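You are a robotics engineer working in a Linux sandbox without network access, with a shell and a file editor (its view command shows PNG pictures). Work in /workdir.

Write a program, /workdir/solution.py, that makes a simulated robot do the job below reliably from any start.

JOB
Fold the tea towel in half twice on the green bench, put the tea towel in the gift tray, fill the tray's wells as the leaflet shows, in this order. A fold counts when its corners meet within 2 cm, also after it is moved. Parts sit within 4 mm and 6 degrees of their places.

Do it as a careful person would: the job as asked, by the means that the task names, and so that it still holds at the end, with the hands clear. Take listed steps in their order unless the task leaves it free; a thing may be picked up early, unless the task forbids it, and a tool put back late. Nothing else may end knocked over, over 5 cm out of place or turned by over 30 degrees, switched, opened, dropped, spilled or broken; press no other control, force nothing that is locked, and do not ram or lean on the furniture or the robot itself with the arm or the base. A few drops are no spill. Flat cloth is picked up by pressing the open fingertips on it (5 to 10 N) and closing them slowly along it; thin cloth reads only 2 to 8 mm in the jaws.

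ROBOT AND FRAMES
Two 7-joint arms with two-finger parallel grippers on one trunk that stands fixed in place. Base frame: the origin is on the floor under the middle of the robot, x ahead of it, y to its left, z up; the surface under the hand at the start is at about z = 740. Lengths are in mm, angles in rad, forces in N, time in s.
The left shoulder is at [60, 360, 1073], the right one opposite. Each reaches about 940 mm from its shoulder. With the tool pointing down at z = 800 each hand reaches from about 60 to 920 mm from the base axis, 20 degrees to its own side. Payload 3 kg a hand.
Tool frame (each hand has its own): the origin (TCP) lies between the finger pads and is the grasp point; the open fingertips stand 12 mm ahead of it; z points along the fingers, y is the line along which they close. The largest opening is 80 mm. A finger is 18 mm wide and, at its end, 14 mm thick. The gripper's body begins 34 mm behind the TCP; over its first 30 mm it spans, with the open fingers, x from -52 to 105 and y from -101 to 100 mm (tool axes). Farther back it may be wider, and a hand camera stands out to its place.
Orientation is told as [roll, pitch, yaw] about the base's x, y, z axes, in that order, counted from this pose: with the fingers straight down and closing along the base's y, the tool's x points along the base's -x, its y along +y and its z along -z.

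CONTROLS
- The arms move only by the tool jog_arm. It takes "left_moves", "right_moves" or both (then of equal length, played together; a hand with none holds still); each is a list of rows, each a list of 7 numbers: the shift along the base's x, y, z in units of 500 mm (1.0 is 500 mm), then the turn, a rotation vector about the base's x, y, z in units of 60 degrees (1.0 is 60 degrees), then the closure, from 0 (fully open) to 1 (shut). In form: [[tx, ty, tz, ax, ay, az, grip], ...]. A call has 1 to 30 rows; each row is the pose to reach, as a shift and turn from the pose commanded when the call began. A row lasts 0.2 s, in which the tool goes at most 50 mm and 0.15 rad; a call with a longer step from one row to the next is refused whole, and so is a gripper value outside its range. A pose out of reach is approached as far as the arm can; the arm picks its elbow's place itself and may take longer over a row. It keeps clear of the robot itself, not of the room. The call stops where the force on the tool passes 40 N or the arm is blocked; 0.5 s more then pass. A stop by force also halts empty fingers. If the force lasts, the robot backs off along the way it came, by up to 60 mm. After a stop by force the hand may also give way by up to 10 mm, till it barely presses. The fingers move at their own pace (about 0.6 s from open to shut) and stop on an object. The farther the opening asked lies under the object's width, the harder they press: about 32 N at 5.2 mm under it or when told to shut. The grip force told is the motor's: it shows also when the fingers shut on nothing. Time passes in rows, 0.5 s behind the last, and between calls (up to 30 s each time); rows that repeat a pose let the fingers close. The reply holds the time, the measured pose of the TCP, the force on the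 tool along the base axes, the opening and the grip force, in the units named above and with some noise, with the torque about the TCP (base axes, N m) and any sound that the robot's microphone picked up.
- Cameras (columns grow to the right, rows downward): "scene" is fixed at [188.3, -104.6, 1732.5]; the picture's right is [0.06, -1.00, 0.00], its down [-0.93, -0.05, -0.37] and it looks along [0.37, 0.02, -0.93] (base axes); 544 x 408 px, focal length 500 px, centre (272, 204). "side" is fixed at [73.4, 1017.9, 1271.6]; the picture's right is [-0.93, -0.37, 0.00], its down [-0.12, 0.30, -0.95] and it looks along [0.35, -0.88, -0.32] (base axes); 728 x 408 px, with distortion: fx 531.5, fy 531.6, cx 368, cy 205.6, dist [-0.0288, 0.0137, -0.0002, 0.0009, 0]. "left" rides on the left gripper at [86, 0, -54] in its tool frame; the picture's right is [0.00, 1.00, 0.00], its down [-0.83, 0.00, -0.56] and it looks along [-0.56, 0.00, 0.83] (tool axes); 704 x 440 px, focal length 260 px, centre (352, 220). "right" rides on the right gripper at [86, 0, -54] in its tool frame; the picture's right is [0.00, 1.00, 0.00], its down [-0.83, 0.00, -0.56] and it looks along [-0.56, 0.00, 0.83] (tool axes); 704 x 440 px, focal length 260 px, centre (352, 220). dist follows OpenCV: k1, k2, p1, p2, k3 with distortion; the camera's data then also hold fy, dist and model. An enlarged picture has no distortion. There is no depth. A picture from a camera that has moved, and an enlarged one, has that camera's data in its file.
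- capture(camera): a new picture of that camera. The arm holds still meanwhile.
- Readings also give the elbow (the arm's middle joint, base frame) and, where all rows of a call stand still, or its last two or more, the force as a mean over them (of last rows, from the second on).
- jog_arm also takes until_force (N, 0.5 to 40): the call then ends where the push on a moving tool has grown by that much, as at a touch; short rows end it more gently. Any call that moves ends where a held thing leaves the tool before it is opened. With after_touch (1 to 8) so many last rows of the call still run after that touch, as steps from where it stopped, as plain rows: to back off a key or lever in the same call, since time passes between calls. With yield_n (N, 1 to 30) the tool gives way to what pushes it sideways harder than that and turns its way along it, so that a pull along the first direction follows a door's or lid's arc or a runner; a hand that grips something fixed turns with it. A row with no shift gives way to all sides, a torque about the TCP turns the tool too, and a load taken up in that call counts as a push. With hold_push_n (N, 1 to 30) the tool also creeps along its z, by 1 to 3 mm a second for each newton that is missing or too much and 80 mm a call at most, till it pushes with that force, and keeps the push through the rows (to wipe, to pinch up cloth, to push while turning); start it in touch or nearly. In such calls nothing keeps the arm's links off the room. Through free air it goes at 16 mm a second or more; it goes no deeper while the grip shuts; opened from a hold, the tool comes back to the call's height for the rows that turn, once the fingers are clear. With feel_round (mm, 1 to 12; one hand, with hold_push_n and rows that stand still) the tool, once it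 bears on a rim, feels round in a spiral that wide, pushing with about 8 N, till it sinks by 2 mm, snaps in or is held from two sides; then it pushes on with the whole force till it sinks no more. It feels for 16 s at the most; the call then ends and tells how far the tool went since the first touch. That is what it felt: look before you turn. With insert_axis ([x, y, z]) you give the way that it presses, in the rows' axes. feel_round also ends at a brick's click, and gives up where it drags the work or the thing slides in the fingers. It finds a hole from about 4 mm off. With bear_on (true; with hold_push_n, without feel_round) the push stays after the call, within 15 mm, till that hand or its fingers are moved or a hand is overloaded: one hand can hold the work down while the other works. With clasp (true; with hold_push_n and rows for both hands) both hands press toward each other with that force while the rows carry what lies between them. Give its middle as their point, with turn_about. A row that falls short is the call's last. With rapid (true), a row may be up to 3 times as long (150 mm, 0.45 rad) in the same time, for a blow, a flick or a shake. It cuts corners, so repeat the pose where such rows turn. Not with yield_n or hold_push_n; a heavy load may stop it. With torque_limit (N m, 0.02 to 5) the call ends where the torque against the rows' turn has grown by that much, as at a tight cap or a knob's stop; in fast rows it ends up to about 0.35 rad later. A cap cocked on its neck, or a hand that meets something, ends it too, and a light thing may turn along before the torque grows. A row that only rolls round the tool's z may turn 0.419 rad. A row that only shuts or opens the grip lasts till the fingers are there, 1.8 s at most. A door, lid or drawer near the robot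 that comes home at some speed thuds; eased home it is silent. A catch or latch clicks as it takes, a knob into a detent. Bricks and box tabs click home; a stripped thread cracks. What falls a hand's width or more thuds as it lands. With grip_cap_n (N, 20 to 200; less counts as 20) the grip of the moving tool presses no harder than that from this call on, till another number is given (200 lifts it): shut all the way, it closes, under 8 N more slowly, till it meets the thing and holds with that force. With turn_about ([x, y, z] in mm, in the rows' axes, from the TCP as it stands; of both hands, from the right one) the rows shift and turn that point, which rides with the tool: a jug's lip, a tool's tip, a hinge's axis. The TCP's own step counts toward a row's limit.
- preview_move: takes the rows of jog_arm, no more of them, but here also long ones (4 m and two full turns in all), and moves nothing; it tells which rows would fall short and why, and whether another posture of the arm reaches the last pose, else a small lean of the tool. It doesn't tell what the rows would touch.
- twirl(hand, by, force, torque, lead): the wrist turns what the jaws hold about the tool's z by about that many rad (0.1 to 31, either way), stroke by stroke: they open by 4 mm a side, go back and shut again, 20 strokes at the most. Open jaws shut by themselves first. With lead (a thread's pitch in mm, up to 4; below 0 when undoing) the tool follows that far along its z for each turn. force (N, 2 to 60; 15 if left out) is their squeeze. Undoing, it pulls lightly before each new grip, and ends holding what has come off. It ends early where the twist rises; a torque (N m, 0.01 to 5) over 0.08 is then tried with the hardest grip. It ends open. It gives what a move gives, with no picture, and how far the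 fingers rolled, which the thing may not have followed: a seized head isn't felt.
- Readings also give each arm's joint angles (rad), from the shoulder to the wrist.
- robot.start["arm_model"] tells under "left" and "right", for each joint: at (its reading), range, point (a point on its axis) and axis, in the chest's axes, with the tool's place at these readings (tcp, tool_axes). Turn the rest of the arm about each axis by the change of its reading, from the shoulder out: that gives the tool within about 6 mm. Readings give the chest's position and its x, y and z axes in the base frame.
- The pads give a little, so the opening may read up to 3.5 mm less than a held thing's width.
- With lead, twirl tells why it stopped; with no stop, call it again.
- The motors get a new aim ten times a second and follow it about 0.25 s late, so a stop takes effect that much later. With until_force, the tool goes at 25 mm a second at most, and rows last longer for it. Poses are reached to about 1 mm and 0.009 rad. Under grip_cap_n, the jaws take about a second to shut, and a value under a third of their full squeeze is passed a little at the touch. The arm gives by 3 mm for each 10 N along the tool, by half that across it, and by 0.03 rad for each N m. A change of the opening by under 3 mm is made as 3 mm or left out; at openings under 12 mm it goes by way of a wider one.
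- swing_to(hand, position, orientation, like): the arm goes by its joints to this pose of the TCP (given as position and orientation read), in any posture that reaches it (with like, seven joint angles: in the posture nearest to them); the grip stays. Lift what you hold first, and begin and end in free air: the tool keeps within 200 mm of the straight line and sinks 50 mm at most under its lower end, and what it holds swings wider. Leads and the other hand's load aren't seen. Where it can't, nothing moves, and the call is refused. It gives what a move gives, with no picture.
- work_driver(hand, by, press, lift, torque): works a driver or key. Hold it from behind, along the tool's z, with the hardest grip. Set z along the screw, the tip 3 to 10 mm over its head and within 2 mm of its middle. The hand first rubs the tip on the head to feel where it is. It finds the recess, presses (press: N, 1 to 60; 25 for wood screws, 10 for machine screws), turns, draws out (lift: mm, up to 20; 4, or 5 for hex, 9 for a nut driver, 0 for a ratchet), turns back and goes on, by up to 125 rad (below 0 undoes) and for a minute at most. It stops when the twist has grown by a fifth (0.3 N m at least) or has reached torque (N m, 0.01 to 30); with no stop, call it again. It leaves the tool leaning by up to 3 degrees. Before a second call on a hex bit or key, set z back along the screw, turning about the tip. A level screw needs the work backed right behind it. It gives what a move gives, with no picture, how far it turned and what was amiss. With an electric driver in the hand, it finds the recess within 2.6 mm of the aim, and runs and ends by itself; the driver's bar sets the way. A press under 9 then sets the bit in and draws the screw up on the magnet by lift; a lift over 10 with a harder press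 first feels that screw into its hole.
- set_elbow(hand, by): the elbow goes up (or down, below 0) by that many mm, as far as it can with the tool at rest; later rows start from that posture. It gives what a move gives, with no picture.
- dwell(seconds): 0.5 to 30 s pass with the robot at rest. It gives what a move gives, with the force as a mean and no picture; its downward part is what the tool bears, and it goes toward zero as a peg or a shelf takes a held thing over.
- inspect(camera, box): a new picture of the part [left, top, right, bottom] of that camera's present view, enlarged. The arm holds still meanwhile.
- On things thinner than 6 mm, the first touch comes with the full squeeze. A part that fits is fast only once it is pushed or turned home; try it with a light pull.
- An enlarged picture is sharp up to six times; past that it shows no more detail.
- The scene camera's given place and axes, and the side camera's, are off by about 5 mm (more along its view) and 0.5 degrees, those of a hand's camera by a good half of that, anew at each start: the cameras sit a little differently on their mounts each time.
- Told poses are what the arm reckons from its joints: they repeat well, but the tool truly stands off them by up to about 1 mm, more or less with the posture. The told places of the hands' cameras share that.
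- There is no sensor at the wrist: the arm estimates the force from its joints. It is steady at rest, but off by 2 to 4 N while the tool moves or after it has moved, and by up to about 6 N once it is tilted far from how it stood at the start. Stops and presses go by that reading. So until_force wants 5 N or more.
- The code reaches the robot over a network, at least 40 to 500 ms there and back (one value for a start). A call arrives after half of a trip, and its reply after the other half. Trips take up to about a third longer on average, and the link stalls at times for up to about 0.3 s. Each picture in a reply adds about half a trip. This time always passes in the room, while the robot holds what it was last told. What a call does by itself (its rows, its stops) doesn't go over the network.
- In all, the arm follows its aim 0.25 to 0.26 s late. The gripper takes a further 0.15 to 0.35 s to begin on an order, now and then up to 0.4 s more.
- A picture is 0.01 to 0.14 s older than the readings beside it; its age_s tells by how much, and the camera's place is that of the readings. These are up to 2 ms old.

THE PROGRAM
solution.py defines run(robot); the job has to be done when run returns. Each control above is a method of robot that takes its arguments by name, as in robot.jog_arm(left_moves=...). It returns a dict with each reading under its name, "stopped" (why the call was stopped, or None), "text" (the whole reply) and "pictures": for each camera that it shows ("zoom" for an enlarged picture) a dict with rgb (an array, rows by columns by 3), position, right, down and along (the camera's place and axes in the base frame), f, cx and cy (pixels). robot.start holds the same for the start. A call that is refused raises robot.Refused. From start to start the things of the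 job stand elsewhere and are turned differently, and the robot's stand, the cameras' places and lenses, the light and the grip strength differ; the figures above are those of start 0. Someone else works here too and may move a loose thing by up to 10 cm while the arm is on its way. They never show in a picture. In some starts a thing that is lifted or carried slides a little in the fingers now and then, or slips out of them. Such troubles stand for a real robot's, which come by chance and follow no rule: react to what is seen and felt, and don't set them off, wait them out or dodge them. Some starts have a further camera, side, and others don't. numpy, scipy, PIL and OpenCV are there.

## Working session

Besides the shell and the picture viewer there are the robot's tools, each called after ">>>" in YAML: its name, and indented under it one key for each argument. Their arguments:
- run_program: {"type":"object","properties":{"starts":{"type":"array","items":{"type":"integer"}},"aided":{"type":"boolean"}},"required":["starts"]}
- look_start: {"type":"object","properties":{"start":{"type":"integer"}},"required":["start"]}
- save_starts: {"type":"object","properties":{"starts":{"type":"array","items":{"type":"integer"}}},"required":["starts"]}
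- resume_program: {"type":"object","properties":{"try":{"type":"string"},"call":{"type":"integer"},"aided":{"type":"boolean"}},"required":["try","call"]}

Start 0 reads:
time: 0.0
left_position: [517.9, 112.7, 1082.4]
left_orientation: [0.002, 0.0, 0.0]
left_ft_force: [0.0, 0.0, 0.0]
left_torque: [0.0, 0.0, 0.0]
left_width: 79.9
left_finger_force: 0.1
left_joint angles: [0.4, -0.089, 0.093, 2.143, 0.009, 1.087, 0.489]
left_elbow: [106.1, 332.0, 1395.0]
right_position: [475.5, -348.3, 1075.6]
right_orientation: [0.0, 0.002, -0.002]
right_ft_force: [0.0, 0.0, 0.0]
right_torque: [0.0, 0.0, 0.0]
right_width: 79.9
right_finger_force: 0.1
right_joint angles: [0.021, -0.403, 0.007, 2.478, 0.003, 1.068, 0.028]
right_elbow: [11.9, -361.3, 1396.0]
chest position: [-0.1, 0.1, 1072.9]
chest axes: [[1.0, 0.0, 0.0], [0.0, 1.0, 0.0], [0.0, 0.0, 1.0]]
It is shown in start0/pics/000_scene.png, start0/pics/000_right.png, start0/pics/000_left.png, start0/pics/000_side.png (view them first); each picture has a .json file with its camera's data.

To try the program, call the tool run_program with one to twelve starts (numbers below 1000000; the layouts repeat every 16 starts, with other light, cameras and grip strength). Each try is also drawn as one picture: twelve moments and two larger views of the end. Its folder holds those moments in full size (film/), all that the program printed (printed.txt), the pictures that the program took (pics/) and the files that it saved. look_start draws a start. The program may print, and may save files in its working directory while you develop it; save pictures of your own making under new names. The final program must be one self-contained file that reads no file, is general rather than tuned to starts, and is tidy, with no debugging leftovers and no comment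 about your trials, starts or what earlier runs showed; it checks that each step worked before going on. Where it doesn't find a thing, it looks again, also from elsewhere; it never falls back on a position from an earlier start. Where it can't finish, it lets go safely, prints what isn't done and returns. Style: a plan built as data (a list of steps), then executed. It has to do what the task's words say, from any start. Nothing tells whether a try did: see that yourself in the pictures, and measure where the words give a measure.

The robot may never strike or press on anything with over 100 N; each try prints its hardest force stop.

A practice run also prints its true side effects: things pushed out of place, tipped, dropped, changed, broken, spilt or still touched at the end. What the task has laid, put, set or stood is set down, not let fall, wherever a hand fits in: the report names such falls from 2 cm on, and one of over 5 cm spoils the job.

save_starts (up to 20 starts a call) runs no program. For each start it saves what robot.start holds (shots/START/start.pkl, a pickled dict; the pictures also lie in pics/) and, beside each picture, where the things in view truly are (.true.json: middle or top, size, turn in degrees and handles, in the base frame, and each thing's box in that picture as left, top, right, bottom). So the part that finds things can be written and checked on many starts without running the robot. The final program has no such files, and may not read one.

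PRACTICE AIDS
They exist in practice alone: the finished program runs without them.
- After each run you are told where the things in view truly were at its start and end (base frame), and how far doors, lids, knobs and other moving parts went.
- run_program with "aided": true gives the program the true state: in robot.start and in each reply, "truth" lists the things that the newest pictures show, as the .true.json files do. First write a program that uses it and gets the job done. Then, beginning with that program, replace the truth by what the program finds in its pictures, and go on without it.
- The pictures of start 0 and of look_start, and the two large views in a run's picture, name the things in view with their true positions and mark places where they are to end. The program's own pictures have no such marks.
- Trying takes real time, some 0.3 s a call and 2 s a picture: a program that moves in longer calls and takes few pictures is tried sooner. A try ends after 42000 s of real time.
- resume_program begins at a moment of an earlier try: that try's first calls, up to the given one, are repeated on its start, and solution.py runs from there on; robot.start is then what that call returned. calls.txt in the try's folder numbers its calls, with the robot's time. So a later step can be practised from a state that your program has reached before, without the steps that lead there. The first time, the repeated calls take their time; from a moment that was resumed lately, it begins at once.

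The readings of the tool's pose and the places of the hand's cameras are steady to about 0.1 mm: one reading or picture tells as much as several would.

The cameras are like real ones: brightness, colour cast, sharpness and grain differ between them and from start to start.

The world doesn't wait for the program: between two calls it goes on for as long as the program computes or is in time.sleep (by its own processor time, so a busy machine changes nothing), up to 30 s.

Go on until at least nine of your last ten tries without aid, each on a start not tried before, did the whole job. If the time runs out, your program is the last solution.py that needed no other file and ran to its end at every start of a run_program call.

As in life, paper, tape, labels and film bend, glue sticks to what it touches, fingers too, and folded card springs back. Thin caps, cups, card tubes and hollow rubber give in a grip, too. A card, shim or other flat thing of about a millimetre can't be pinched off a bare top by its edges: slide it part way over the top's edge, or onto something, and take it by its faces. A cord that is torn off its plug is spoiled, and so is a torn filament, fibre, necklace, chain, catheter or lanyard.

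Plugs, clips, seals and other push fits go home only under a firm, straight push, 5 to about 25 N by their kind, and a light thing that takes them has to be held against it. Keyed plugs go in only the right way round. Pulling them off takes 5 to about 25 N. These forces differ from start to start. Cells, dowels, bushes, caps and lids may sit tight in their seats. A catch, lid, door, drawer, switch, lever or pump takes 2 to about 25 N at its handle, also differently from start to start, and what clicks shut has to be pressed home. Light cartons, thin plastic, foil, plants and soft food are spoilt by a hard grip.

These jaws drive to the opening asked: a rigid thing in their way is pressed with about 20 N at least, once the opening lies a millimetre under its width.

```bash
cd /workdir; ls -laR . | head -60; nproc; free -g; python3 -c "import sys, numpy, scipy, cv2, PIL; print(sys.version, numpy.__version__, scipy.__version__, cv2.__version__, PIL.__version__)"
```

```text
.:
total 16
drwxr-xr-x  4 agent agent 4096 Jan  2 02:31 .
drwxr-xr-x 22 root  root  4096 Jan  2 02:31 ..
drwxr-xr-x  2 agent agent 4096 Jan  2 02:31 pics
drwxr-xr-x  3 agent agent 4096 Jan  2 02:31 start0

./pics:
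total 8
drwxr-xr-x 2 agent agent 4096 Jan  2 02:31 .
drwxr-xr-x 4 agent agent 4096 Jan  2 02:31 ..

./start0:
total 12
drwxr-xr-x 3 agent agent 4096 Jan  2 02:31 .
drwxr-xr-x 4 agent agent 4096 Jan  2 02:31 ..
drwxr-xr-x 2 agent agent 4096 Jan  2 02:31 pics

./start0/pics:
total 1448
drwxr-xr-x 2 agent agent   4096 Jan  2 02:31 .
drwxr-xr-x 3 agent agent   4096 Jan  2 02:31 ..
-rw-r--r-- 1 agent agent    192 Jan  1  1970 000_left.json
-rw-r--r-- 1 agent agent 336815 Jan  1  1970 000_left.png
-rw-r--r-- 1 agent agent    191 Jan  1  1970 000_right.json
-rw-r--r-- 1 agent agent 449439 Jan  1  1970 000_right.png
-rw-r--r-- 1 agent agent    194 Jan  1  1970 000_scene.json
-rw-r--r-- 1 agent agent 307070 Jan  1  1970 000_scene.png
-rw-r--r-- 1 agent agent    275 Jan  1  1970 000_side.json
-rw-r--r-- 1 agent agent 360103 Jan  1  1970 000_side.png
2
               total        used        free      shared  buff/cache   available
Mem:               3           0           3           0           0           3
Swap:              0           0           0
3.13.15 (main, Aug  5 2026, 12:25:43) [GCC 15.3.0] 2.3.5 1.16.1 4.12.0 12.3.0
```

View /workdir/start0/pics/000_scene.png

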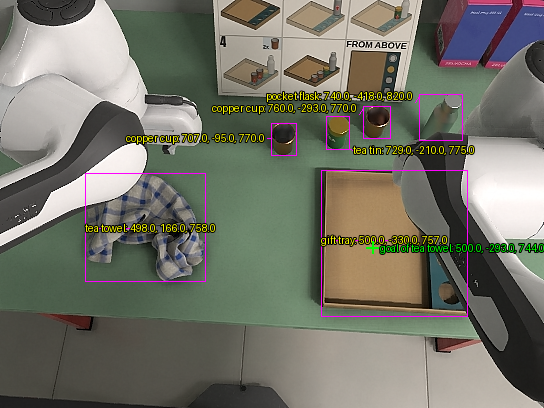

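View /workdir/start0/pics/000_right.png

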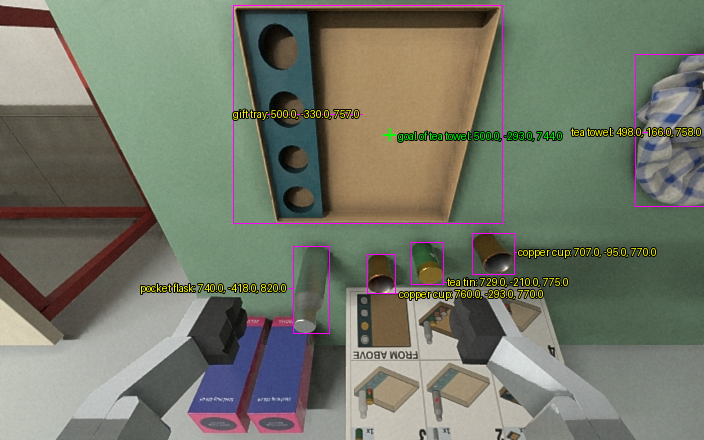

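View /workdir/start0/pics/000_left.png

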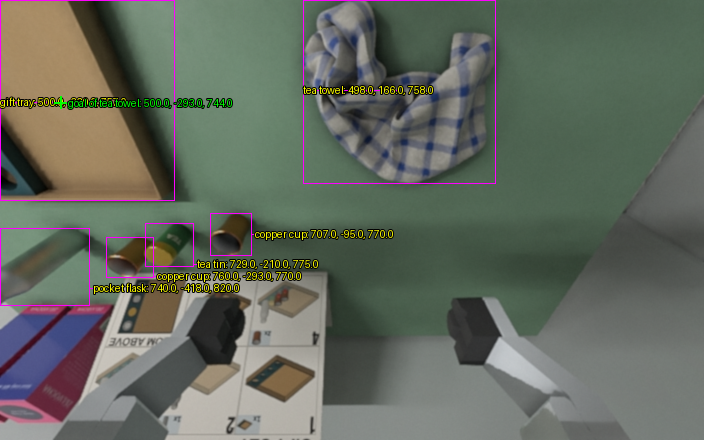

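View /workdir/start0/pics/000_side.png

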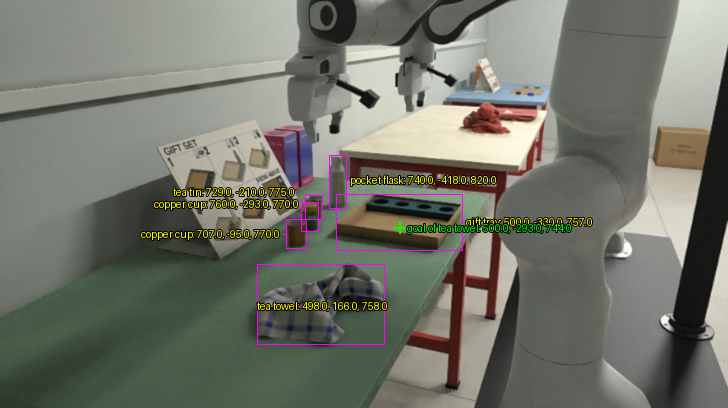

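>>> save_starts:
  starts: [0,1,2,3,4,5,6,7,8,9,10,11,12,13,14,15]

```text
shots/0: start.pkl, pics/000_scene.true.json, pics/000_right.true.json, pics/000_left.true.json, pics/000_side.true.json
shots/1: start.pkl, pics/000_scene.true.json, pics/000_right.true.json, pics/000_left.true.json, pics/000_side.true.json
shots/2: start.pkl, pics/000_scene.true.json, pics/000_right.true.json, pics/000_left.true.json, pics/000_side.true.json
shots/3: start.pkl, pics/000_scene.true.json, pics/000_right.true.json, pics/000_left.true.json, pics/000_side.true.json
shots/4: start.pkl, pics/000_scene.true.json, pics/000_right.true.json, pics/000_left.true.json, pics/000_side.true.json
shots/5: start.pkl, pics/000_scene.true.json, pics/000_right.true.json, pics/000_left.true.json, pics/000_side.true.json
shots/6: start.pkl, pics/000_scene.true.json, pics/000_right.true.json, pics/000_left.true.json, pics/000_side.true.json
shots/7: start.pkl, pics/000_scene.true.json, pics/000_right.true.json, pics/000_left.true.json, pics/000_side.true.json
shots/8: start.pkl, pics/000_scene.true.json, pics/000_right.true.json, pics/000_left.true.json, pics/000_side.true.json
shots/9: start.pkl, pics/000_scene.true.json, pics/000_right.true.json, pics/000_left.true.json, pics/000_side.true.json
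shots/10: start.pkl, pics/000_scene.true.json, pics/000_right.true.json, pics/000_left.true.json, pics/000_side.true.json
shots/11: start.pkl, pics/000_scene.true.json, pics/000_right.true.json, pics/000_left.true.json, pics/000_side.true.json
shots/12: start.pkl, pics/000_scene.true.json, pics/000_right.true.json, pics/000_left.true.json, pics/000_side.true.json
shots/13: start.pkl, pics/000_scene.true.json, pics/000_right.true.json, pics/000_left.true.json, pics/000_side.true.json
shots/14: start.pkl, pics/000_scene.true.json, pics/000_right.true.json, pics/000_left.true.json, pics/000_side.true.json
shots/15: start.pkl, pics/000_scene.true.json, pics/000_right.true.json, pics/000_left.true.json, pics/000_side.true.json
```

```bash
cd /workdir; cat start0/pics/*.json; ls -R shots | head -40
```

```text
{"position": [430.6, 113.4, 1136.4], "right": [-0.0012, 1.0, 0.001], "down": [0.8255, 0.0004, 0.5644], "along": [0.5644, 0.0014, -0.8255], "f": 260.5, "cx": 352.0, "cy": 220.0, "age_s": 0.076}{"position": [389.4, -348.7, 1129.8], "right": [0.0004, 1.0, -0.0005], "down": [0.827, -0.0, 0.5622], "along": [0.5622, -0.0006, -0.827], "f": 260.5, "cx": 352.0, "cy": 220.0, "age_s": 0.073}{"position": [188.3, -104.6, 1732.5], "right": [0.0563, -0.9984, 0.0], "down": [-0.9265, -0.0523, -0.3726], "along": [0.372, 0.021, -0.928], "f": 500.4, "cx": 272.0, "cy": 204.0, "age_s": 0.074}{"position": [73.4, 1017.9, 1271.6], "right": [-0.9296, -0.3686, 0.0], "down": [-0.1176, 0.2966, -0.9477], "along": [0.3494, -0.881, -0.3191], "f": 531.5, "cx": 368.0, "cy": 205.6, "fy": 531.6, "dist": [-0.0288, 0.0137, -0.0002, 0.0009, 0], "model": "radial", "age_s": 0.094}shots:
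0
1
10
11
12
13
14
15
2
3
4
5
6
7
8
9

shots/0:
pics
start.pkl

shots/0/pics:
000_left.json
000_left.png
000_left.true.json
000_right.json
000_right.png
000_right.true.json
000_scene.json
000_scene.png
000_scene.true.json
000_side.json
000_side.png
000_side.true.json

shots/1:
pics
start.pkl
```

```bash
cd /workdir; cat shots/0/pics/000_scene.true.json; echo; cat shots/0/pics/000_side.true.json; echo; python3 -c "
import pickle
d=pickle.load(open('shots/0/start.pkl','rb'))
for k,v in d.items():
    if k=='pictures':
        for c,p in v.items(): print(c,{a:(b.shape if hasattr(b,'shape') else b) for a,b in p.items()})
    else: print(k,v)
"
mkdir -p v; python3 -c "
from PIL import Image
for g in range(2):
    W=Image.new('RGB',(544*3,408*3))
    for i in range(8):
        im=Image.open(f'shots/{g*8+i}/pics/000_scene.png'); print(im.size)
        W.paste(im,((i%3)*544,(i//3)*408))
    W.save(f'v/scenes{g}.png')
"
```

```text
{"time_s": 0.0, "things": [{"name": "tea towel", "centre": [498.0, 166.0, 758.0], "corners": [[408.0, 75.0, 741.0], [550.0, 91.0, 752.0], [565.0, 313.0, 741.0], [429.0, 286.0, 742.0]], "top_z": 803.0, "own_corners": [[425.0, 119.0, 741.0], [477.0, 52.0, 741.0], [505.0, 241.0, 741.0], [437.0, 270.0, 742.0]], "lies_open": 0.26, "box": [85, 173, 205, 281]}, {"name": "green bench", "top": [695.0, -50.0, 740.0], "size": [1280.0, 730.0], "yaw": 90.0}, {"name": "gift tray", "top": [500.0, -293.0, 744.0], "size": [202.0, 270.0], "yaw": 90.0}, {"name": "copper cup", "centre": [760.0, -293.0, 770.0], "size": [51.0, 51.0, 60.0], "yaw": -135.0, "tilt": 0, "foot_top_z": [740.0, 800.0], "box": [363, 106, 390, 138]}, {"name": "copper cup", "centre": [707.0, -95.0, 770.0], "size": [51.0, 51.0, 60.0], "yaw": 84.0, "tilt": 0, "foot_top_z": [740.0, 800.0], "box": [271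, 123, 296, 155]}, {"name": "tea tin", "centre": [729.0, -210.0, 775.0], "size": [43.0, 43.0, 70.0], "yaw": -135.0, "tilt": 0, "foot_top_z": [740.0, 810.0], "box": [326, 116, 349, 149]}, {"name": "pocket flask", "centre": [740.0, -418.0, 820.0], "size": [49.0, 49.0, 160.0], "yaw": -178.0, "tilt": 0, "foot_top_z": [740.0, 900.0], "box": [419, 94, 462, 140]}, {"name": "gift tray", "centre": [500.0, -330.0, 757.0], "size": [285.0, 280.0, 35.0], "yaw": -90.0, "tilt": 0, "foot_top_z": [740.0, 775.0], "box": [321, 170, 467, 316]}]}
{"time_s": 0.0, "things": [{"name": "tea towel", "centre": [498.0, 166.0, 758.0], "corners": [[408.0, 75.0, 741.0], [550.0, 91.0, 752.0], [565.0, 313.0, 741.0], [429.0, 286.0, 742.0]], "top_z": 803.0, "own_corners": [[425.0, 119.0, 741.0], [477.0, 52.0, 741.0], [505.0, 241.0, 741.0], [437.0, 270.0, 742.0]], "lies_open": 0.26, "box": [257, 264, 384, 344]}, {"name": "green bench", "top": [695.0, -50.0, 740.0], "size": [1280.0, 730.0], "yaw": 90.0}, {"name": "gift tray", "top": [500.0, -293.0, 744.0], "size": [202.0, 270.0], "yaw": 90.0}, {"name": "copper cup", "centre": [760.0, -293.0, 770.0], "size": [51.0, 51.0, 60.0], "yaw": -135.0, "tilt": 0, "foot_top_z": [740.0, 800.0], "box": [305, 195, 322, 219]}, {"name": "copper cup", "centre": [707.0, -95.0, 770.0], "size": [51.0, 51.0, 60.0], "yaw": 84.0, "tilt": 0, "foot_top_z": [740.0, 800.0], "box": [286, 219, 306, 248]}, {"name": "tea tin", "centre": [729.0, -210.0, 775.0], "size": [43.0, 43.0, 70.0], "yaw": -135.0, "tilt": 0, "foot_top_z": [740.0, 810.0], "box": [301, 202, 318, 231]}, {"name": "pocket flask", "centre": [740.0, -418.0, 820.0], "size": [49.0, 49.0, 160.0], "yaw": -178.0, "tilt": 0, "foot_top_z": [740.0, 900.0], "box": [329, 155, 346, 208]}, {"name": "gift tray", "centre": [500.0, -330.0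, 757.0], "size": [285.0, 280.0, 35.0], "yaw": -90.0, "tilt": 0, "foot_top_z": [740.0, 775.0], "box": [336, 194, 462, 250]}]}
stopped None
text time: 0.0
left_position: [517.9, 112.7, 1082.4]
left_orientation: [0.002, 0.0, 0.0]
left_ft_force: [0.0, 0.0, 0.0]
left_torque: [0.0, 0.0, 0.0]
left_width: 79.9
left_finger_force: 0.1
left_joint angles: [0.4, -0.089, 0.093, 2.143, 0.009, 1.087, 0.489]
left_elbow: [106.1, 332.0, 1395.0]
right_position: [475.5, -348.3, 1075.6]
right_orientation: [0.0, 0.002, -0.002]
right_ft_force: [0.0, 0.0, 0.0]
right_torque: [0.0, 0.0, 0.0]
right_width: 79.9
right_finger_force: 0.1
right_joint angles: [0.021, -0.403, 0.007, 2.478, 0.003, 1.068, 0.028]
right_elbow: [11.9, -361.3, 1396.0]
chest position: [-0.1, 0.1, 1072.9]
chest axes: [[1.0, 0.0, 0.0], [0.0, 1.0, 0.0], [0.0, 0.0, 1.0]]
time 0.0
left_position [517.9, 112.7, 1082.4]
left_orientation [0.002, 0.0, 0.0]
left_ft_force [0.0, 0.0, 0.0]
left_torque [0.0, 0.0, 0.0]
left_width 79.9
left_finger_force 0.1
left_joint angles [0.4, -0.089, 0.093, 2.143, 0.009, 1.087, 0.489]
left_elbow [106.1, 332.0, 1395.0]
right_position [475.5, -348.3, 1075.6]
right_orientation [0.0, 0.002, -0.002]
right_ft_force [0.0, 0.0, 0.0]
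right_torque [0.0, 0.0, 0.0]
right_width 79.9
right_finger_force 0.1
right_joint angles [0.021, -0.403, 0.007, 2.478, 0.003, 1.068, 0.028]
right_elbow [11.9, -361.3, 1396.0]
chest position [-0.1, 0.1, 1072.9]
chest axes [[1.0, 0.0, 0.0], [0.0, 1.0, 0.0], [0.0, 0.0, 1.0]]
scene {'position': (3,), 'right': (3,), 'down': (3,), 'along': (3,), 'f': 500.4, 'cx': 272.0, 'cy': 204.0, 'age_s': 0.074, 'rgb': (408, 544, 3)}
right {'position': (3,), 'right': (3,), 'down': (3,), 'along': (3,), 'f': 260.5, 'cx': 352.0, 'cy': 220.0, 'age_s': 0.073, 'rgb': (440, 704, 3)}
left {'position': (3,), 'right': (3,), 'down': (3,), 'along': (3,), 'f': 260.5, 'cx': 352.0, 'cy': 220.0, 'age_s': 0.076, 'rgb': (440, 704, 3)}
side {'position': (3,), 'right': (3,), 'down': (3,), 'along': (3,), 'f': 531.5, 'cx': 368.0, 'cy': 205.6, 'fy': 531.6, 'dist': (5,), 'model': 'radial', 'age_s': 0.094, 'rgb': (408, 728, 3)}
arm_model {'left': {'at': [0.4002, -0.08936, 0.0932, 2.14396, 0.0082, 1.08682, 0.48922], 'range': [[-2.86234, 2.86234], [-1.72788, 1.72788], [-2.86234, 2.86234], [0.10472, 3.03687], [-2.86234, 2.86234], [-0.57596, 3.12414], [-3.64774, 2.07694]], 'point': [[60.0, 360.0, 0.0], [60.0, 360.0, 0.0], [34.0, 371.0, 314.7], [106.4, 332.0, 322.1], [440.0, 153.8, 216.3], [440.0, 153.8, 216.3], [517.8, 112.6, 109.3]], 'axis': [[0.0, 0.0, -1.0], [0.3895, 0.921, 0.0], [0.0822, -0.0348, -0.996], [0.4732, 0.8809, 0.0083], [-0.7815, 0.4154, 0.4655], [0.4699, 0.8827, 0.0011], [-0.0004, -0.0011, 1.0]], 'slides': [False, False, False, False, False, False, False], 'tcp': [517.8, 112.7, 9.3], 'tool_axes': [[-1.0, -0.0002, -0.0004], [-0.0002, 1.0, 0.0011], [0.0004, 0.0011, -1.0]]}, 'right': {'at': [0.02164, -0.40317, 0.00611, 2.47802, 0.00279, 1.06884, 0.02705], 'range': [[-2.86234, 2.86234], [-1.72788, 1.72788],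 [-2.86234, 2.86234], [0.10472, 3.03687], [-2.86234, 2.86234], [-0.57596, 3.12414], [-3.64774, 2.07694]], 'point': [[60.0, -360.0, 0.0], [60.0, -360.0, 0.0], [-63.9, -362.7, 290.7], [11.9, -360.5, 323.0], [387.9, -350.5, 209.8], [387.9, -350.5, 209.8], [475.6, -348.3, 102.6]], 'axis': [[0.0, 0.0, 1.0], [-0.0216, 0.9998, 0.0], [-0.3922, -0.0085, 0.9198], [-0.0273, 0.9996, -0.0024], [0.8754, 0.0227, -0.483], [-0.0259, 0.9997, 0.0001], [-0.0021, 0.0001, -1.0]], 'slides': [False, False, False, False, False, False, False], 'tcp': [475.4, -348.3, 2.6], 'tool_axes': [[-1.0, 0.0012, 0.0021], [0.0012, 1.0, 0.0], [-0.0021, 0.0001, -1.0]]}}
(544, 408)
(544, 408)
(544, 408)
(544, 408)
(544, 408)
(544, 408)
(544, 408)
(544, 408)
(544, 408)
(544, 408)
(544, 408)
(544, 408)
(544, 408)
(544, 408)
(544, 408)
(544, 408)
```

View /workdir/v/scenes0.png

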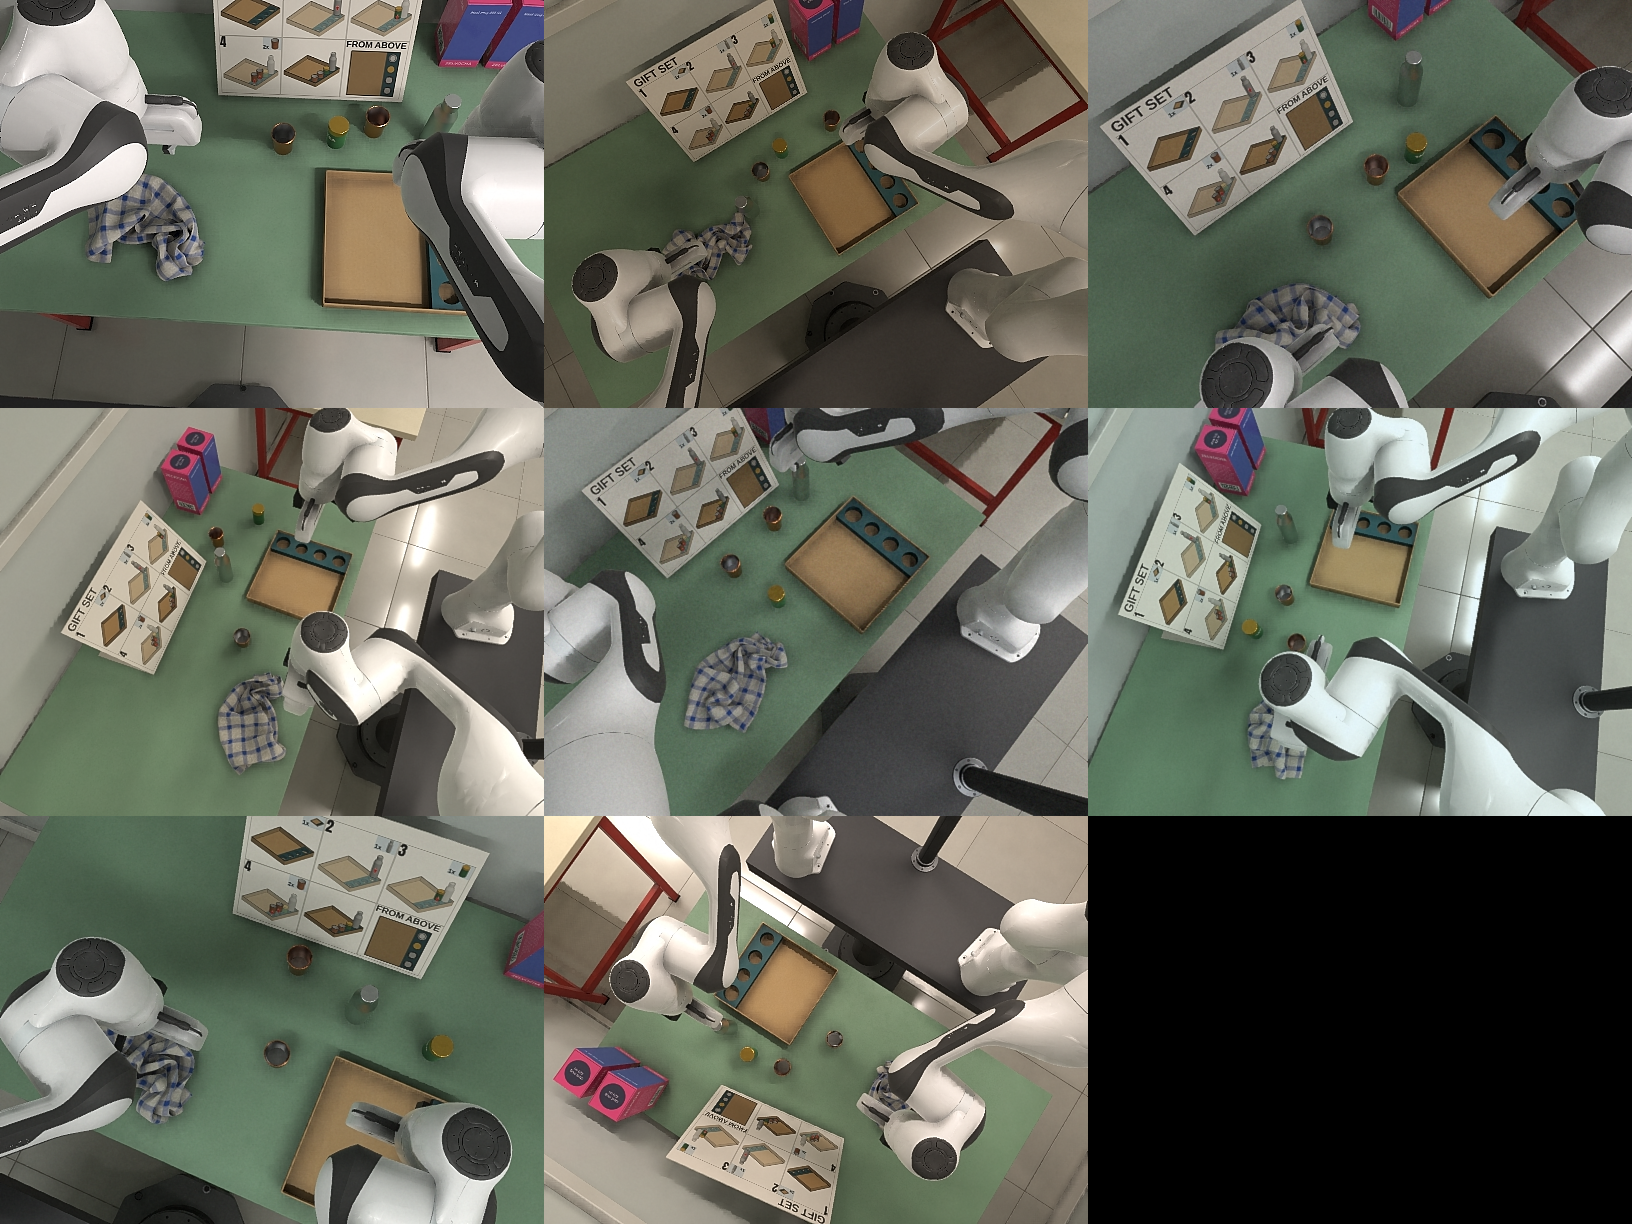

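View /workdir/v/scenes1.png

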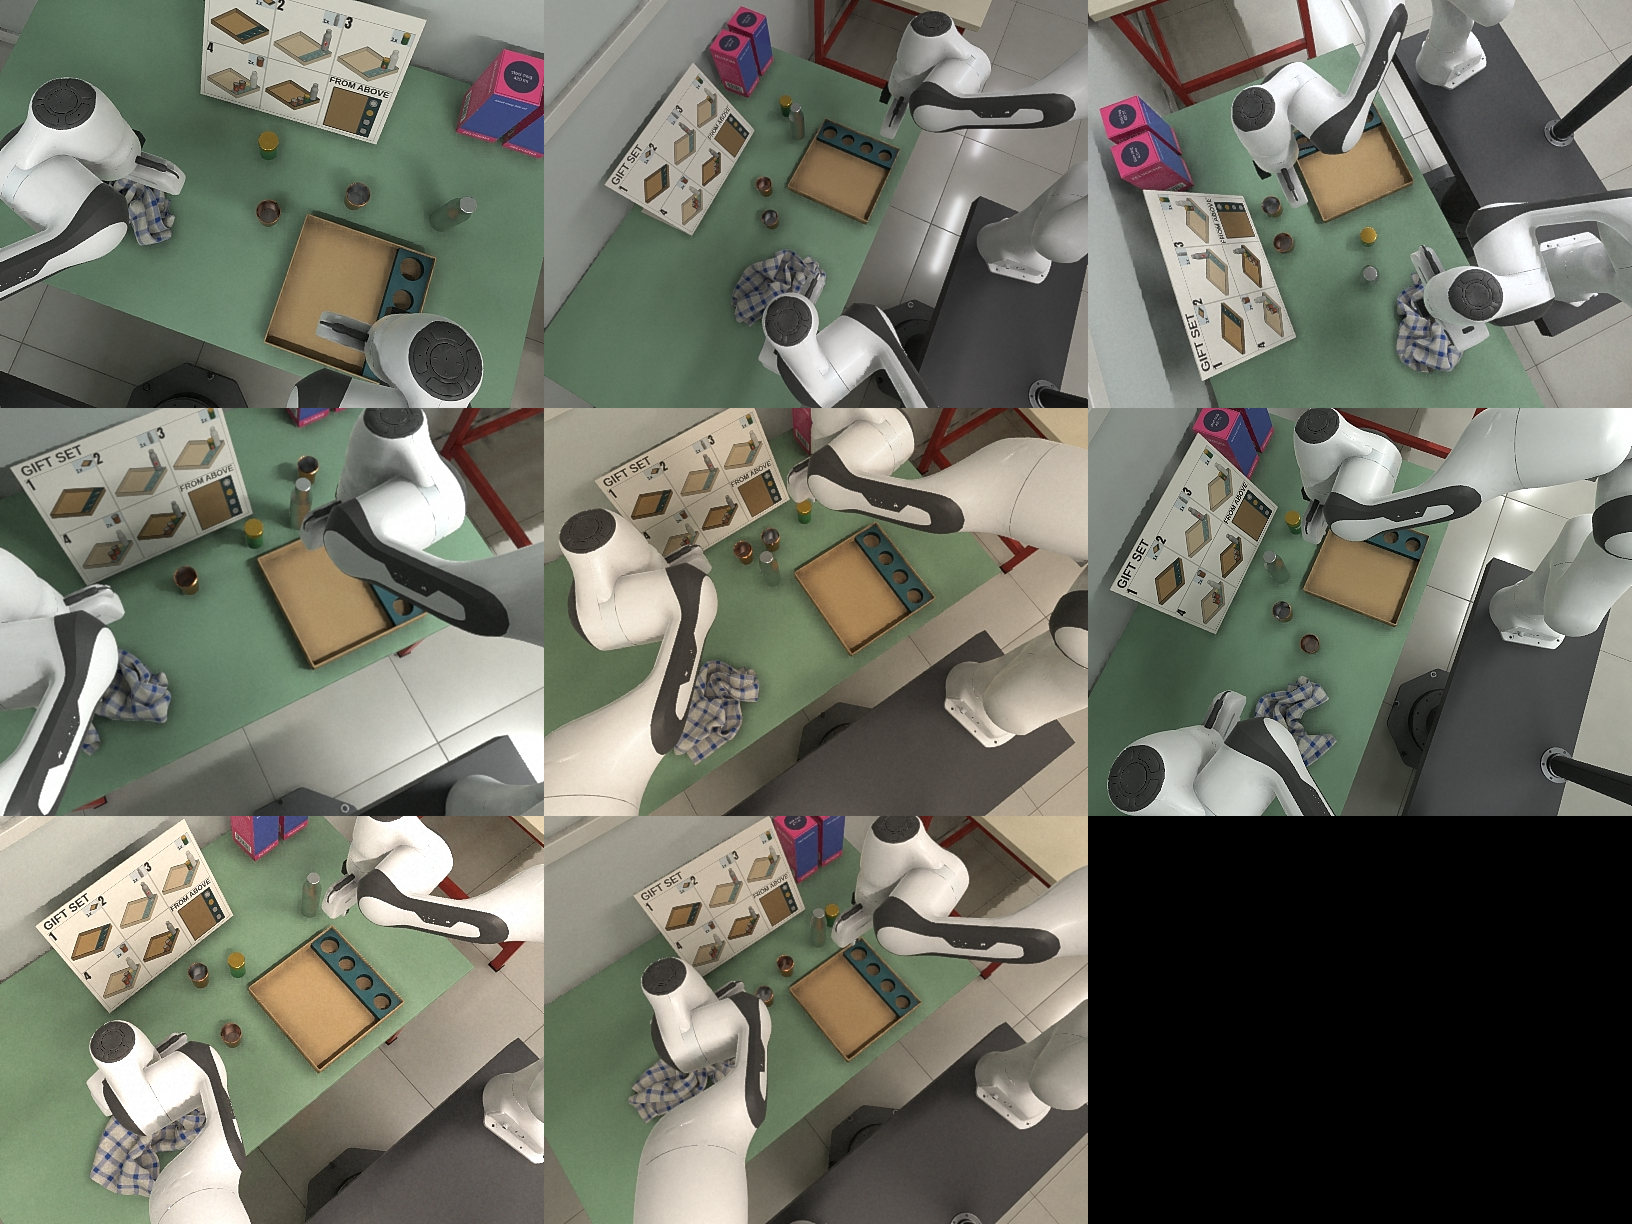

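```bash
cd /workdir; python3 -c "
import json,pickle,glob
for s in range(16):
    th={}
    seen=[]
    for f in sorted(glob.glob(f'shots/{s}/pics/*.true.json')):
        for t in json.load(open(f))['things']:
            t=dict(t); t.pop('box',None)
            if t not in seen: seen.append(t)
    d=pickle.load(open(f'shots/{s}/start.pkl','rb'))
    print('---',s,list(d['pictures']),d['left_position'],d['right_position'],d['chest position'],'cam',d['pictures']['scene']['position'],d['pictures']['scene']['f'],d['pictures']['left']['f'],d['pictures']['right']['f'],'dist' in d['pictures']['scene'], 'dist' in d['pictures']['left'], d['pictures']['side']['position'] if 'side' in d['pictures'] else None)
    for t in seen:
        if t['name']=='tea towel': print('  towel',t['centre'],t['top_z'],t['own_corners'],t['lies_open'])
        else: print('  ',t['name'],t.get('centre',t.get('top')),t['size'],t['yaw'])
"
```

```text
--- 0 ['scene', 'right', 'left', 'side'] [517.9, 112.7, 1082.4] [475.5, -348.3, 1075.6] [-0.1, 0.1, 1072.9] cam [ 188.3 -104.6 1732.5] 500.4 260.5 260.5 False False [  73.4 1017.9 1271.6]
  towel [498.0, 166.0, 758.0] 803.0 [[425.0, 119.0, 741.0], [477.0, 52.0, 741.0], [505.0, 241.0, 741.0], [437.0, 270.0, 742.0]] 0.26
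   green bench [695.0, -50.0, 740.0] [1280.0, 730.0] 90.0
   gift tray [500.0, -293.0, 744.0] [202.0, 270.0] 90.0
   copper cup [760.0, -293.0, 770.0] [51.0, 51.0, 60.0] -135.0
   copper cup [707.0, -95.0, 770.0] [51.0, 51.0, 60.0] 84.0
   tea tin [729.0, -210.0, 775.0] [43.0, 43.0, 70.0] -135.0
   pocket flask [740.0, -418.0, 820.0] [49.0, 49.0, 160.0] -178.0
   gift tray [500.0, -330.0, 757.0] [285.0, 280.0, 35.0] -90.0
--- 1 ['scene', 'right', 'left', 'side'] [532.9, 265.8, 987.6] [566.4, -307.3, 1036.7] [-0.0, 0.2, 1073.1] cam [ 378.8  -17.9 1801.4] 350.2 260.5 260.5 False False [ 276.7 -802.6 1069.5]
  towel [582.0, 227.0, 761.0] 815.0 [[524.0, 174.0, 741.0], [620.0, 85.0, 760.0], [581.0, 300.0, 741.0], [516.0, 327.0, 741.0]] 0.23
   green bench [695.0, 50.0, 740.0] [1280.0, 730.0] 90.0
   gift tray [500.0, -193.0, 744.0] [202.0, 270.0] 90.0
   copper cup [716.0, -289.0, 770.0] [51.0, 51.0, 60.0] -160.0
   copper cup [691.0, -25.0, 770.0] [51.0, 51.0, 60.0] 61.0
   tea tin [722.0, -112.0, 775.0] [43.0, 43.0, 70.0] 131.0
   pocket flask [613.0, 61.0, 820.0] [49.0, 49.0, 160.0] 61.0
   gift tray [500.0, -230.0, 757.0] [285.0, 280.0, 35.0] -90.0
--- 2 ['scene', 'right', 'left', 'side'] [576.2, 299.3, 999.3] [557.7, -197.7, 1006.9] [-0.1, 0.0, 1072.9] cam [ 496.7  210.  1799.6] 528.8 260.5 260.5 False False [ 217.5 -728.4 1078.3]
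  towel [666.0, 248.0, 759.0] 807.0 [[600.0, 189.0, 741.0], [662.0, 140.0, 741.0], [646.0, 372.0, 741.0], [665.0, 402.0, 741.0]] 0.25
   green bench [795.0, 50.0, 740.0] [1280.0, 730.0] 90.0
   gift tray [600.0, -193.0, 744.0] [202.0, 270.0] 90.0
   copper cup [806.0, -86.0, 770.0] [51.0, 51.0, 60.0] -12.0
   copper cup [777.0, 85.0, 770.0] [51.0, 51.0, 60.0] -46.0
   tea tin [791.0, -182.0, 775.0] [43.0, 43.0, 70.0] -96.0
   pocket flask [907.0, -266.0, 820.0] [49.0, 49.0, 160.0] -160.0
   gift tray [600.0, -230.0, 757.0] [285.0, 280.0, 35.0] -90.0
--- 3 ['scene', 'right', 'left', 'side'] [478.7, 81.4, 1018.1] [591.4, -277.5, 1070.9] [-0.0, -0.1, 1073.0] cam [ 485.4  263.2 1768.7] 335.3 260.5 260.5 False False [  95.8 -737.4 1222.5]
  towel [570.0, 185.0, 756.0] 794.0 [[531.0, 103.0, 741.0], [623.0, 82.0, 741.0], [521.0, 299.0, 741.0], [490.0, 235.0, 743.0]] 0.27
   green bench [795.0, 0.0, 740.0] [1280.0, 730.0] 90.0
   gift tray [600.0, -243.0, 744.0] [202.0, 270.0] 90.0
   copper cup [926.0, -311.0, 770.0] [51.0, 51.0, 60.0] -48.0
   copper cup [694.0, -3.0, 770.0] [51.0, 51.0, 60.0] 41.0
   tea tin [827.0, -456.0, 775.0] [43.0, 43.0, 70.0] 28.0
   pocket flask [841.0, -196.0, 820.0] [49.0, 49.0, 160.0] 140.0
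   gift tray [600.0, -280.0, 757.0] [285.0, 280.0, 35.0] -90.0
--- 4 ['scene', 'right', 'left', 'side'] [613.3, 305.3, 1017.9] [606.9, -261.7, 1010.3] [-0.2, 0.0, 1072.8] cam [ 199.7  157.7 1764.6] 395.0 260.5 260.5 False False [ 344.6  908.2 1070.3]
  towel [423.0, 206.0, 757.0] 802.0 [[384.0, 123.0, 741.0], [470.0, 92.0, 741.0], [375.0, 312.0, 741.0], [327.0, 231.0, 748.0]] 0.29
   green bench [595.0, 50.0, 740.0] [1280.0, 730.0] 90.0
   gift tray [400.0, -193.0, 744.0] [202.0, 270.0] 90.0
   copper cup [655.0, -164.0, 770.0] [51.0, 51.0, 60.0] 138.0
   copper cup [638.0, 12.0, 770.0] [51.0, 51.0, 60.0] -98.0
   tea tin [488.0, -7.0, 775.0] [43.0, 43.0, 70.0] 15.0
   pocket flask [666.0, -290.0, 820.0] [49.0, 49.0, 160.0] -115.0
   gift tray [400.0, -230.0, 757.0] [285.0, 280.0, 35.0] -90.0
   large mug box [890.0, -390.0, 840.0] [88.0, 98.0, 200.0] -88.0
   gift leaflet [842.0, -62.0, 873.0] [420.0, 193.0, 265.0] -93.0
   large mug box [890.0, -500.0, 840.0] [88.0, 98.0, 200.0] -91.0
--- 5 ['scene', 'right', 'left', 'side'] [547.3, 188.8, 1040.2] [570.1, -216.1, 1058.6] [-0.0, -0.0, 1072.9] cam [ 436.3  215.6 1799.6] 363.8 260.5 260.5 False False [  25.  -651.7 1206.4]
  towel [630.0, 260.0, 760.0] 809.0 [[572.0, 206.0, 741.0], [625.0, 151.0, 745.0], [634.0, 377.0, 741.0], [561.0, 389.0, 741.0]] 0.26
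   green bench [745.0, 0.0, 740.0] [1280.0, 730.0] 90.0
   gift tray [550.0, -243.0, 744.0] [202.0, 270.0] 90.0
   copper cup [668.0, 50.0, 770.0] [51.0, 51.0, 60.0] -118.0
   copper cup [748.0, -81.0, 770.0] [51.0, 51.0, 60.0] 30.0
   tea tin [806.0, 41.0, 775.0] [43.0, 43.0, 70.0] -99.0
   pocket flask [802.0, -286.0, 820.0] [49.0, 49.0, 160.0] 8.0
   gift tray [550.0, -280.0, 757.0] [285.0, 280.0, 35.0] -90.0
--- 6 ['scene', 'right', 'left', 'side'] [536.1, 111.6, 995.1] [522.4, -323.5, 996.8] [0.1, -0.0, 1073.0] cam [ 451.3 -135.1 1827.1] 538.2 260.5 260.5 False False [ 283.2 -838.9 1290.5]
  towel [489.0, 156.0, 758.0] 804.0 [[401.0, 120.0, 741.0], [460.0, 44.0, 741.0], [519.0, 269.0, 741.0], [532.0, 320.0, 741.0]] 0.28
   green bench [695.0, -50.0, 740.0] [1280.0, 730.0] 90.0
   gift tray [500.0, -293.0, 744.0] [202.0, 270.0] 90.0
   copper cup [791.0, -47.0, 770.0] [51.0, 51.0, 60.0] 67.0
   copper cup [595.0, -81.0, 770.0] [51.0, 51.0, 60.0] 21.0
   tea tin [729.0, -365.0, 775.0] [43.0, 43.0, 70.0] -179.0
   pocket flask [743.0, -196.0, 820.0] [49.0, 49.0, 160.0] 31.0
   gift tray [500.0, -330.0, 757.0] [285.0, 280.0, 35.0] -90.0
--- 7 ['scene', 'right', 'left', 'side'] [592.3, 276.7, 1010.1] [621.2, -289.2, 996.5] [0.1, 0.0, 1073.1] cam [ 537.8   20.5 1836. ] 343.2 260.5 260.5 False False [ 271.1 -780.5 1134.4]
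  towel [551.0, 345.0, 758.0] 810.0 [[474.0, 295.0, 741.0], [547.0, 245.0, 741.0], [571.0, 462.0, 741.0], [491.0, 441.0, 748.0]] 0.27
   green bench [645.0, 100.0, 740.0] [1280.0, 730.0] 90.0
   gift tray [450.0, -143.0, 744.0] [202.0, 270.0] 90.0
   copper cup [656.0, -19.0, 770.0] [51.0, 51.0, 60.0] 32.0
   copper cup [499.0, 68.0, 770.0] [51.0, 51.0, 60.0] -149.0
   tea tin [680.0, -127.0, 775.0] [43.0, 43.0, 70.0] 78.0
   pocket flask [647.0, -230.0, 820.0] [49.0, 49.0, 160.0] -120.0
   gift tray [450.0, -180.0, 757.0] [285.0, 280.0, 35.0] -90.0
   large mug box [940.0, -340.0, 840.0] [88.0, 98.0, 200.0] -88.0
   gift leaflet [871.0, 71.0, 873.0] [420.0, 193.0, 265.0] -81.0
   large mug box [940.0, -450.0, 840.0] [88.0, 98.0, 200.0] -91.0
--- 8 ['scene', 'right', 'left', 'side'] [606.7, 163.3, 1000.3] [476.2, -302.9, 1041.9] [0.1, -0.1, 1073.1] cam [ 455.1 -136.6 1810.6] 493.6 260.5 260.5 False False [ 373.4 -881.2 1198.3]
  towel [589.0, 253.0, 759.0] 808.0 [[551.0, 177.0, 741.0], [627.0, 156.0, 741.0], [574.0, 331.0, 741.0], [508.0, 360.0, 741.0]] 0.26
   green bench [745.0, 0.0, 740.0] [1280.0, 730.0] 90.0
   gift tray [550.0, -243.0, 744.0] [202.0, 270.0] 90.0
   copper cup [661.0, -60.0, 770.0] [51.0, 51.0, 60.0] 137.0
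   copper cup [758.0, -225.0, 770.0] [51.0, 51.0, 60.0] -139.0
   tea tin [805.0, -10.0, 775.0] [43.0, 43.0, 70.0] 116.0
   pocket flask [778.0, -418.0, 820.0] [49.0, 49.0, 160.0] 134.0
   gift tray [550.0, -280.0, 757.0] [285.0, 280.0, 35.0] -90.0
--- 9 ['scene', 'right', 'left', 'side'] [507.9, 118.6, 993.8] [504.8, -441.1, 1045.8] [0.1, 0.1, 1073.0] cam [ 463.5  109.  1803.6] 343.4 260.5 260.5 False False [   24.4 -1225.8  1214.4]
  towel [618.0, 42.0, 757.0] 795.0 [[529.0, 1.0, 741.0], [578.0, -72.0, 741.0], [660.0, 151.0, 741.0], [642.0, 190.0, 741.0]] 0.26
   green bench [795.0, -100.0, 740.0] [1280.0, 730.0] 90.0
   gift tray [600.0, -343.0, 744.0] [202.0, 270.0] 90.0
   copper cup [803.0, -202.0, 770.0] [51.0, 51.0, 60.0] -45.0
   copper cup [733.0, -113.0, 770.0] [51.0, 51.0, 60.0] -43.0
   tea tin [883.0, -505.0, 775.0] [43.0, 43.0, 70.0] 59.0
   pocket flask [805.0, -439.0, 820.0] [49.0, 49.0, 160.0] 115.0
   gift tray [600.0, -380.0, 757.0] [285.0, 280.0, 35.0] -90.0
--- 10 ['scene', 'right', 'left', 'side'] [445.1, 260.7, 994.1] [623.1, -123.0, 1001.4] [-0.0, -0.2, 1073.0] cam [ 596.   204.3 1804. ] 385.7 260.5 260.5 False False [ 308.2 -745.1 1138.6]
  towel [442.0, 311.0, 760.0] 810.0 [[369.0, 253.0, 741.0], [430.0, 189.0, 743.0], [471.0, 426.0, 741.0], [377.0, 399.0, 741.0]] 0.25
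   green bench [645.0, 100.0, 740.0] [1280.0, 730.0] 90.0
   gift tray [450.0, -143.0, 744.0] [202.0, 270.0] 90.0
   copper cup [710.0, -24.0, 770.0] [51.0, 51.0, 60.0] 68.0
   copper cup [703.0, -132.0, 770.0] [51.0, 51.0, 60.0] 119.0
   tea tin [498.0, 55.0, 775.0] [43.0, 43.0, 70.0] 158.0
   pocket flask [541.0, 152.0, 820.0] [49.0, 49.0, 160.0] -77.0
   gift tray [450.0, -180.0, 757.0] [285.0, 280.0, 35.0] -90.0
   gift leaflet [871.0, 0.0, 873.0] [420.0, 193.0, 265.0] -91.0
   large mug box [940.0, -340.0, 840.0] [88.0, 98.0, 200.0] -88.0
--- 11 ['scene', 'right', 'left', 'side'] [624.5, 184.0, 1048.8] [601.6, -313.2, 1038.4] [0.0, 0.0, 1073.0] cam [ 305.3  -14.  1786.2] 487.3 260.5 260.5 False False [ -106.6 -1017.6  1326.4]
  towel [606.0, 225.0, 758.0] 808.0 [[545.0, 158.0, 741.0], [632.0, 135.0, 741.0], [597.0, 332.0, 741.0], [502.0, 306.0, 742.0]] 0.28
   green bench [795.0, -50.0, 740.0] [1280.0, 730.0] 90.0
   gift tray [600.0, -293.0, 744.0] [202.0, 270.0] 90.0
   copper cup [757.0, -24.0, 770.0] [51.0, 51.0, 60.0] 55.0
   copper cup [896.0, -395.0, 770.0] [51.0, 51.0, 60.0] 104.0
   tea tin [797.0, -207.0, 775.0] [43.0, 43.0, 70.0] 108.0
   pocket flask [798.0, -325.0, 820.0] [49.0, 49.0, 160.0] 95.0
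   gift tray [600.0, -330.0, 757.0] [285.0, 280.0, 35.0] -90.0
   gift leaflet [957.0, -23.0, 873.0] [420.0, 193.0, 265.0] -89.0
--- 12 ['scene', 'right', 'left', 'side'] [579.9, 140.5, 1072.4] [610.0, -263.2, 1069.5] [-0.0, 0.1, 1073.0] cam [ 243.5   29.1 1791.7] 387.0 260.5 260.5 False False [ 281.3 -862.5 1074.6]
  towel [414.0, 227.0, 755.0] 801.0 [[376.0, 155.0, 741.0], [448.0, 114.0, 745.0], [373.0, 339.0, 741.0], [305.0, 349.0, 741.0]] 0.3
   green bench [645.0, 0.0, 740.0] [1280.0, 730.0] 90.0
   gift tray [450.0, -243.0, 744.0] [202.0, 270.0] 90.0
   copper cup [716.0, -53.0, 770.0] [51.0, 51.0, 60.0] -96.0
   copper cup [708.0, -138.0, 770.0] [51.0, 51.0, 60.0] 49.0
   tea tin [730.0, -265.0, 775.0] [43.0, 43.0, 70.0] 8.0
   pocket flask [619.0, -82.0, 820.0] [49.0, 49.0, 160.0] 153.0
   gift tray [450.0, -280.0, 757.0] [285.0, 280.0, 35.0] -90.0
   gift leaflet [900.0, -50.0, 873.0] [420.0, 193.0, 265.0] -90.0
   large mug box [940.0, -440.0, 840.0] [88.0, 98.0, 200.0] -88.0
--- 13 ['scene', 'right', 'left', 'side'] [588.0, 201.3, 1067.0] [596.2, -328.0, 1016.2] [-0.1, -0.1, 1073.2] cam [ 390.4   28.4 1801.8] 381.5 260.5 260.5 False False [ 171.  -844.8 1095. ]
  towel [535.0, 164.0, 758.0] 794.0 [[487.0, 84.0, 741.0], [578.0, 65.0, 742.0], [505.0, 246.0, 741.0], [397.0, 157.0, 743.0]] 0.27
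   green bench [695.0, -50.0, 740.0] [1280.0, 730.0] 90.0
   gift tray [500.0, -293.0, 744.0] [202.0, 270.0] 90.0
   copper cup [558.0, -52.0, 770.0] [51.0, 51.0, 60.0] 6.0
   copper cup [664.0, -107.0, 770.0] [51.0, 51.0, 60.0] -70.0
   tea tin [743.0, -363.0, 775.0] [43.0, 43.0, 70.0] -110.0
   pocket flask [721.0, -209.0, 820.0] [49.0, 49.0, 160.0] -83.0
   gift tray [500.0, -330.0, 757.0] [285.0, 280.0, 35.0] -90.0
   gift leaflet [917.0, -194.0, 873.0] [420.0, 193.0, 265.0] -90.0
--- 14 ['scene', 'right', 'left', 'side'] [572.5, 285.2, 1019.0] [599.8, -281.8, 1076.7] [0.1, -0.1, 1073.0] cam [ 241.5  244.5 2107.5] 560.5 260.5 260.5 False False [ 110.2  793.  1100.3]
  towel [537.0, 359.0, 759.0] 803.0 [[463.0, 283.0, 741.0], [571.0, 268.0, 741.0], [516.0, 459.0, 744.0], [419.0, 412.0, 741.0]] 0.31
   green bench [745.0, 100.0, 740.0] [1280.0, 730.0] 90.0
   gift tray [550.0, -143.0, 744.0] [202.0, 270.0] 90.0
   copper cup [615.0, 73.0, 770.0] [51.0, 51.0, 60.0] -106.0
   copper cup [794.0, 39.0, 770.0] [51.0, 51.0, 60.0] -26.0
   tea tin [756.0, -54.0, 775.0] [43.0, 43.0, 70.0] 26.0
   pocket flask [774.0, -317.0, 820.0] [49.0, 49.0, 160.0] 109.0
   gift tray [550.0, -180.0, 757.0] [285.0, 280.0, 35.0] -90.0
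--- 15 ['scene', 'right', 'left', 'side'] [587.9, 191.6, 1002.8] [534.7, -211.2, 1078.2] [-0.0, -0.0, 1073.1] cam [ 270.3  143.2 1783.7] 362.8 260.5 260.5 False False [  241.8 -1103.7  1263.6]
  towel [606.0, 340.0, 758.0] 798.0 [[534.0, 269.0, 741.0], [620.0, 225.0, 742.0], [624.0, 463.0, 741.0], [576.0, 510.0, 741.0]] 0.26
   green bench [695.0, 100.0, 740.0] [1280.0, 730.0] 90.0
   gift tray [500.0, -143.0, 744.0] [202.0, 270.0] 90.0
   copper cup [704.0, -74.0, 770.0] [51.0, 51.0, 60.0] -81.0
   copper cup [662.0, 34.0, 770.0] [51.0, 51.0, 60.0] -51.0
   tea tin [755.0, -294.0, 775.0] [43.0, 43.0, 70.0] 1.0
   pocket flask [725.0, -218.0, 820.0] [49.0, 49.0, 160.0] -85.0
   gift tray [500.0, -180.0, 757.0] [285.0, 280.0, 35.0] -90.0
```

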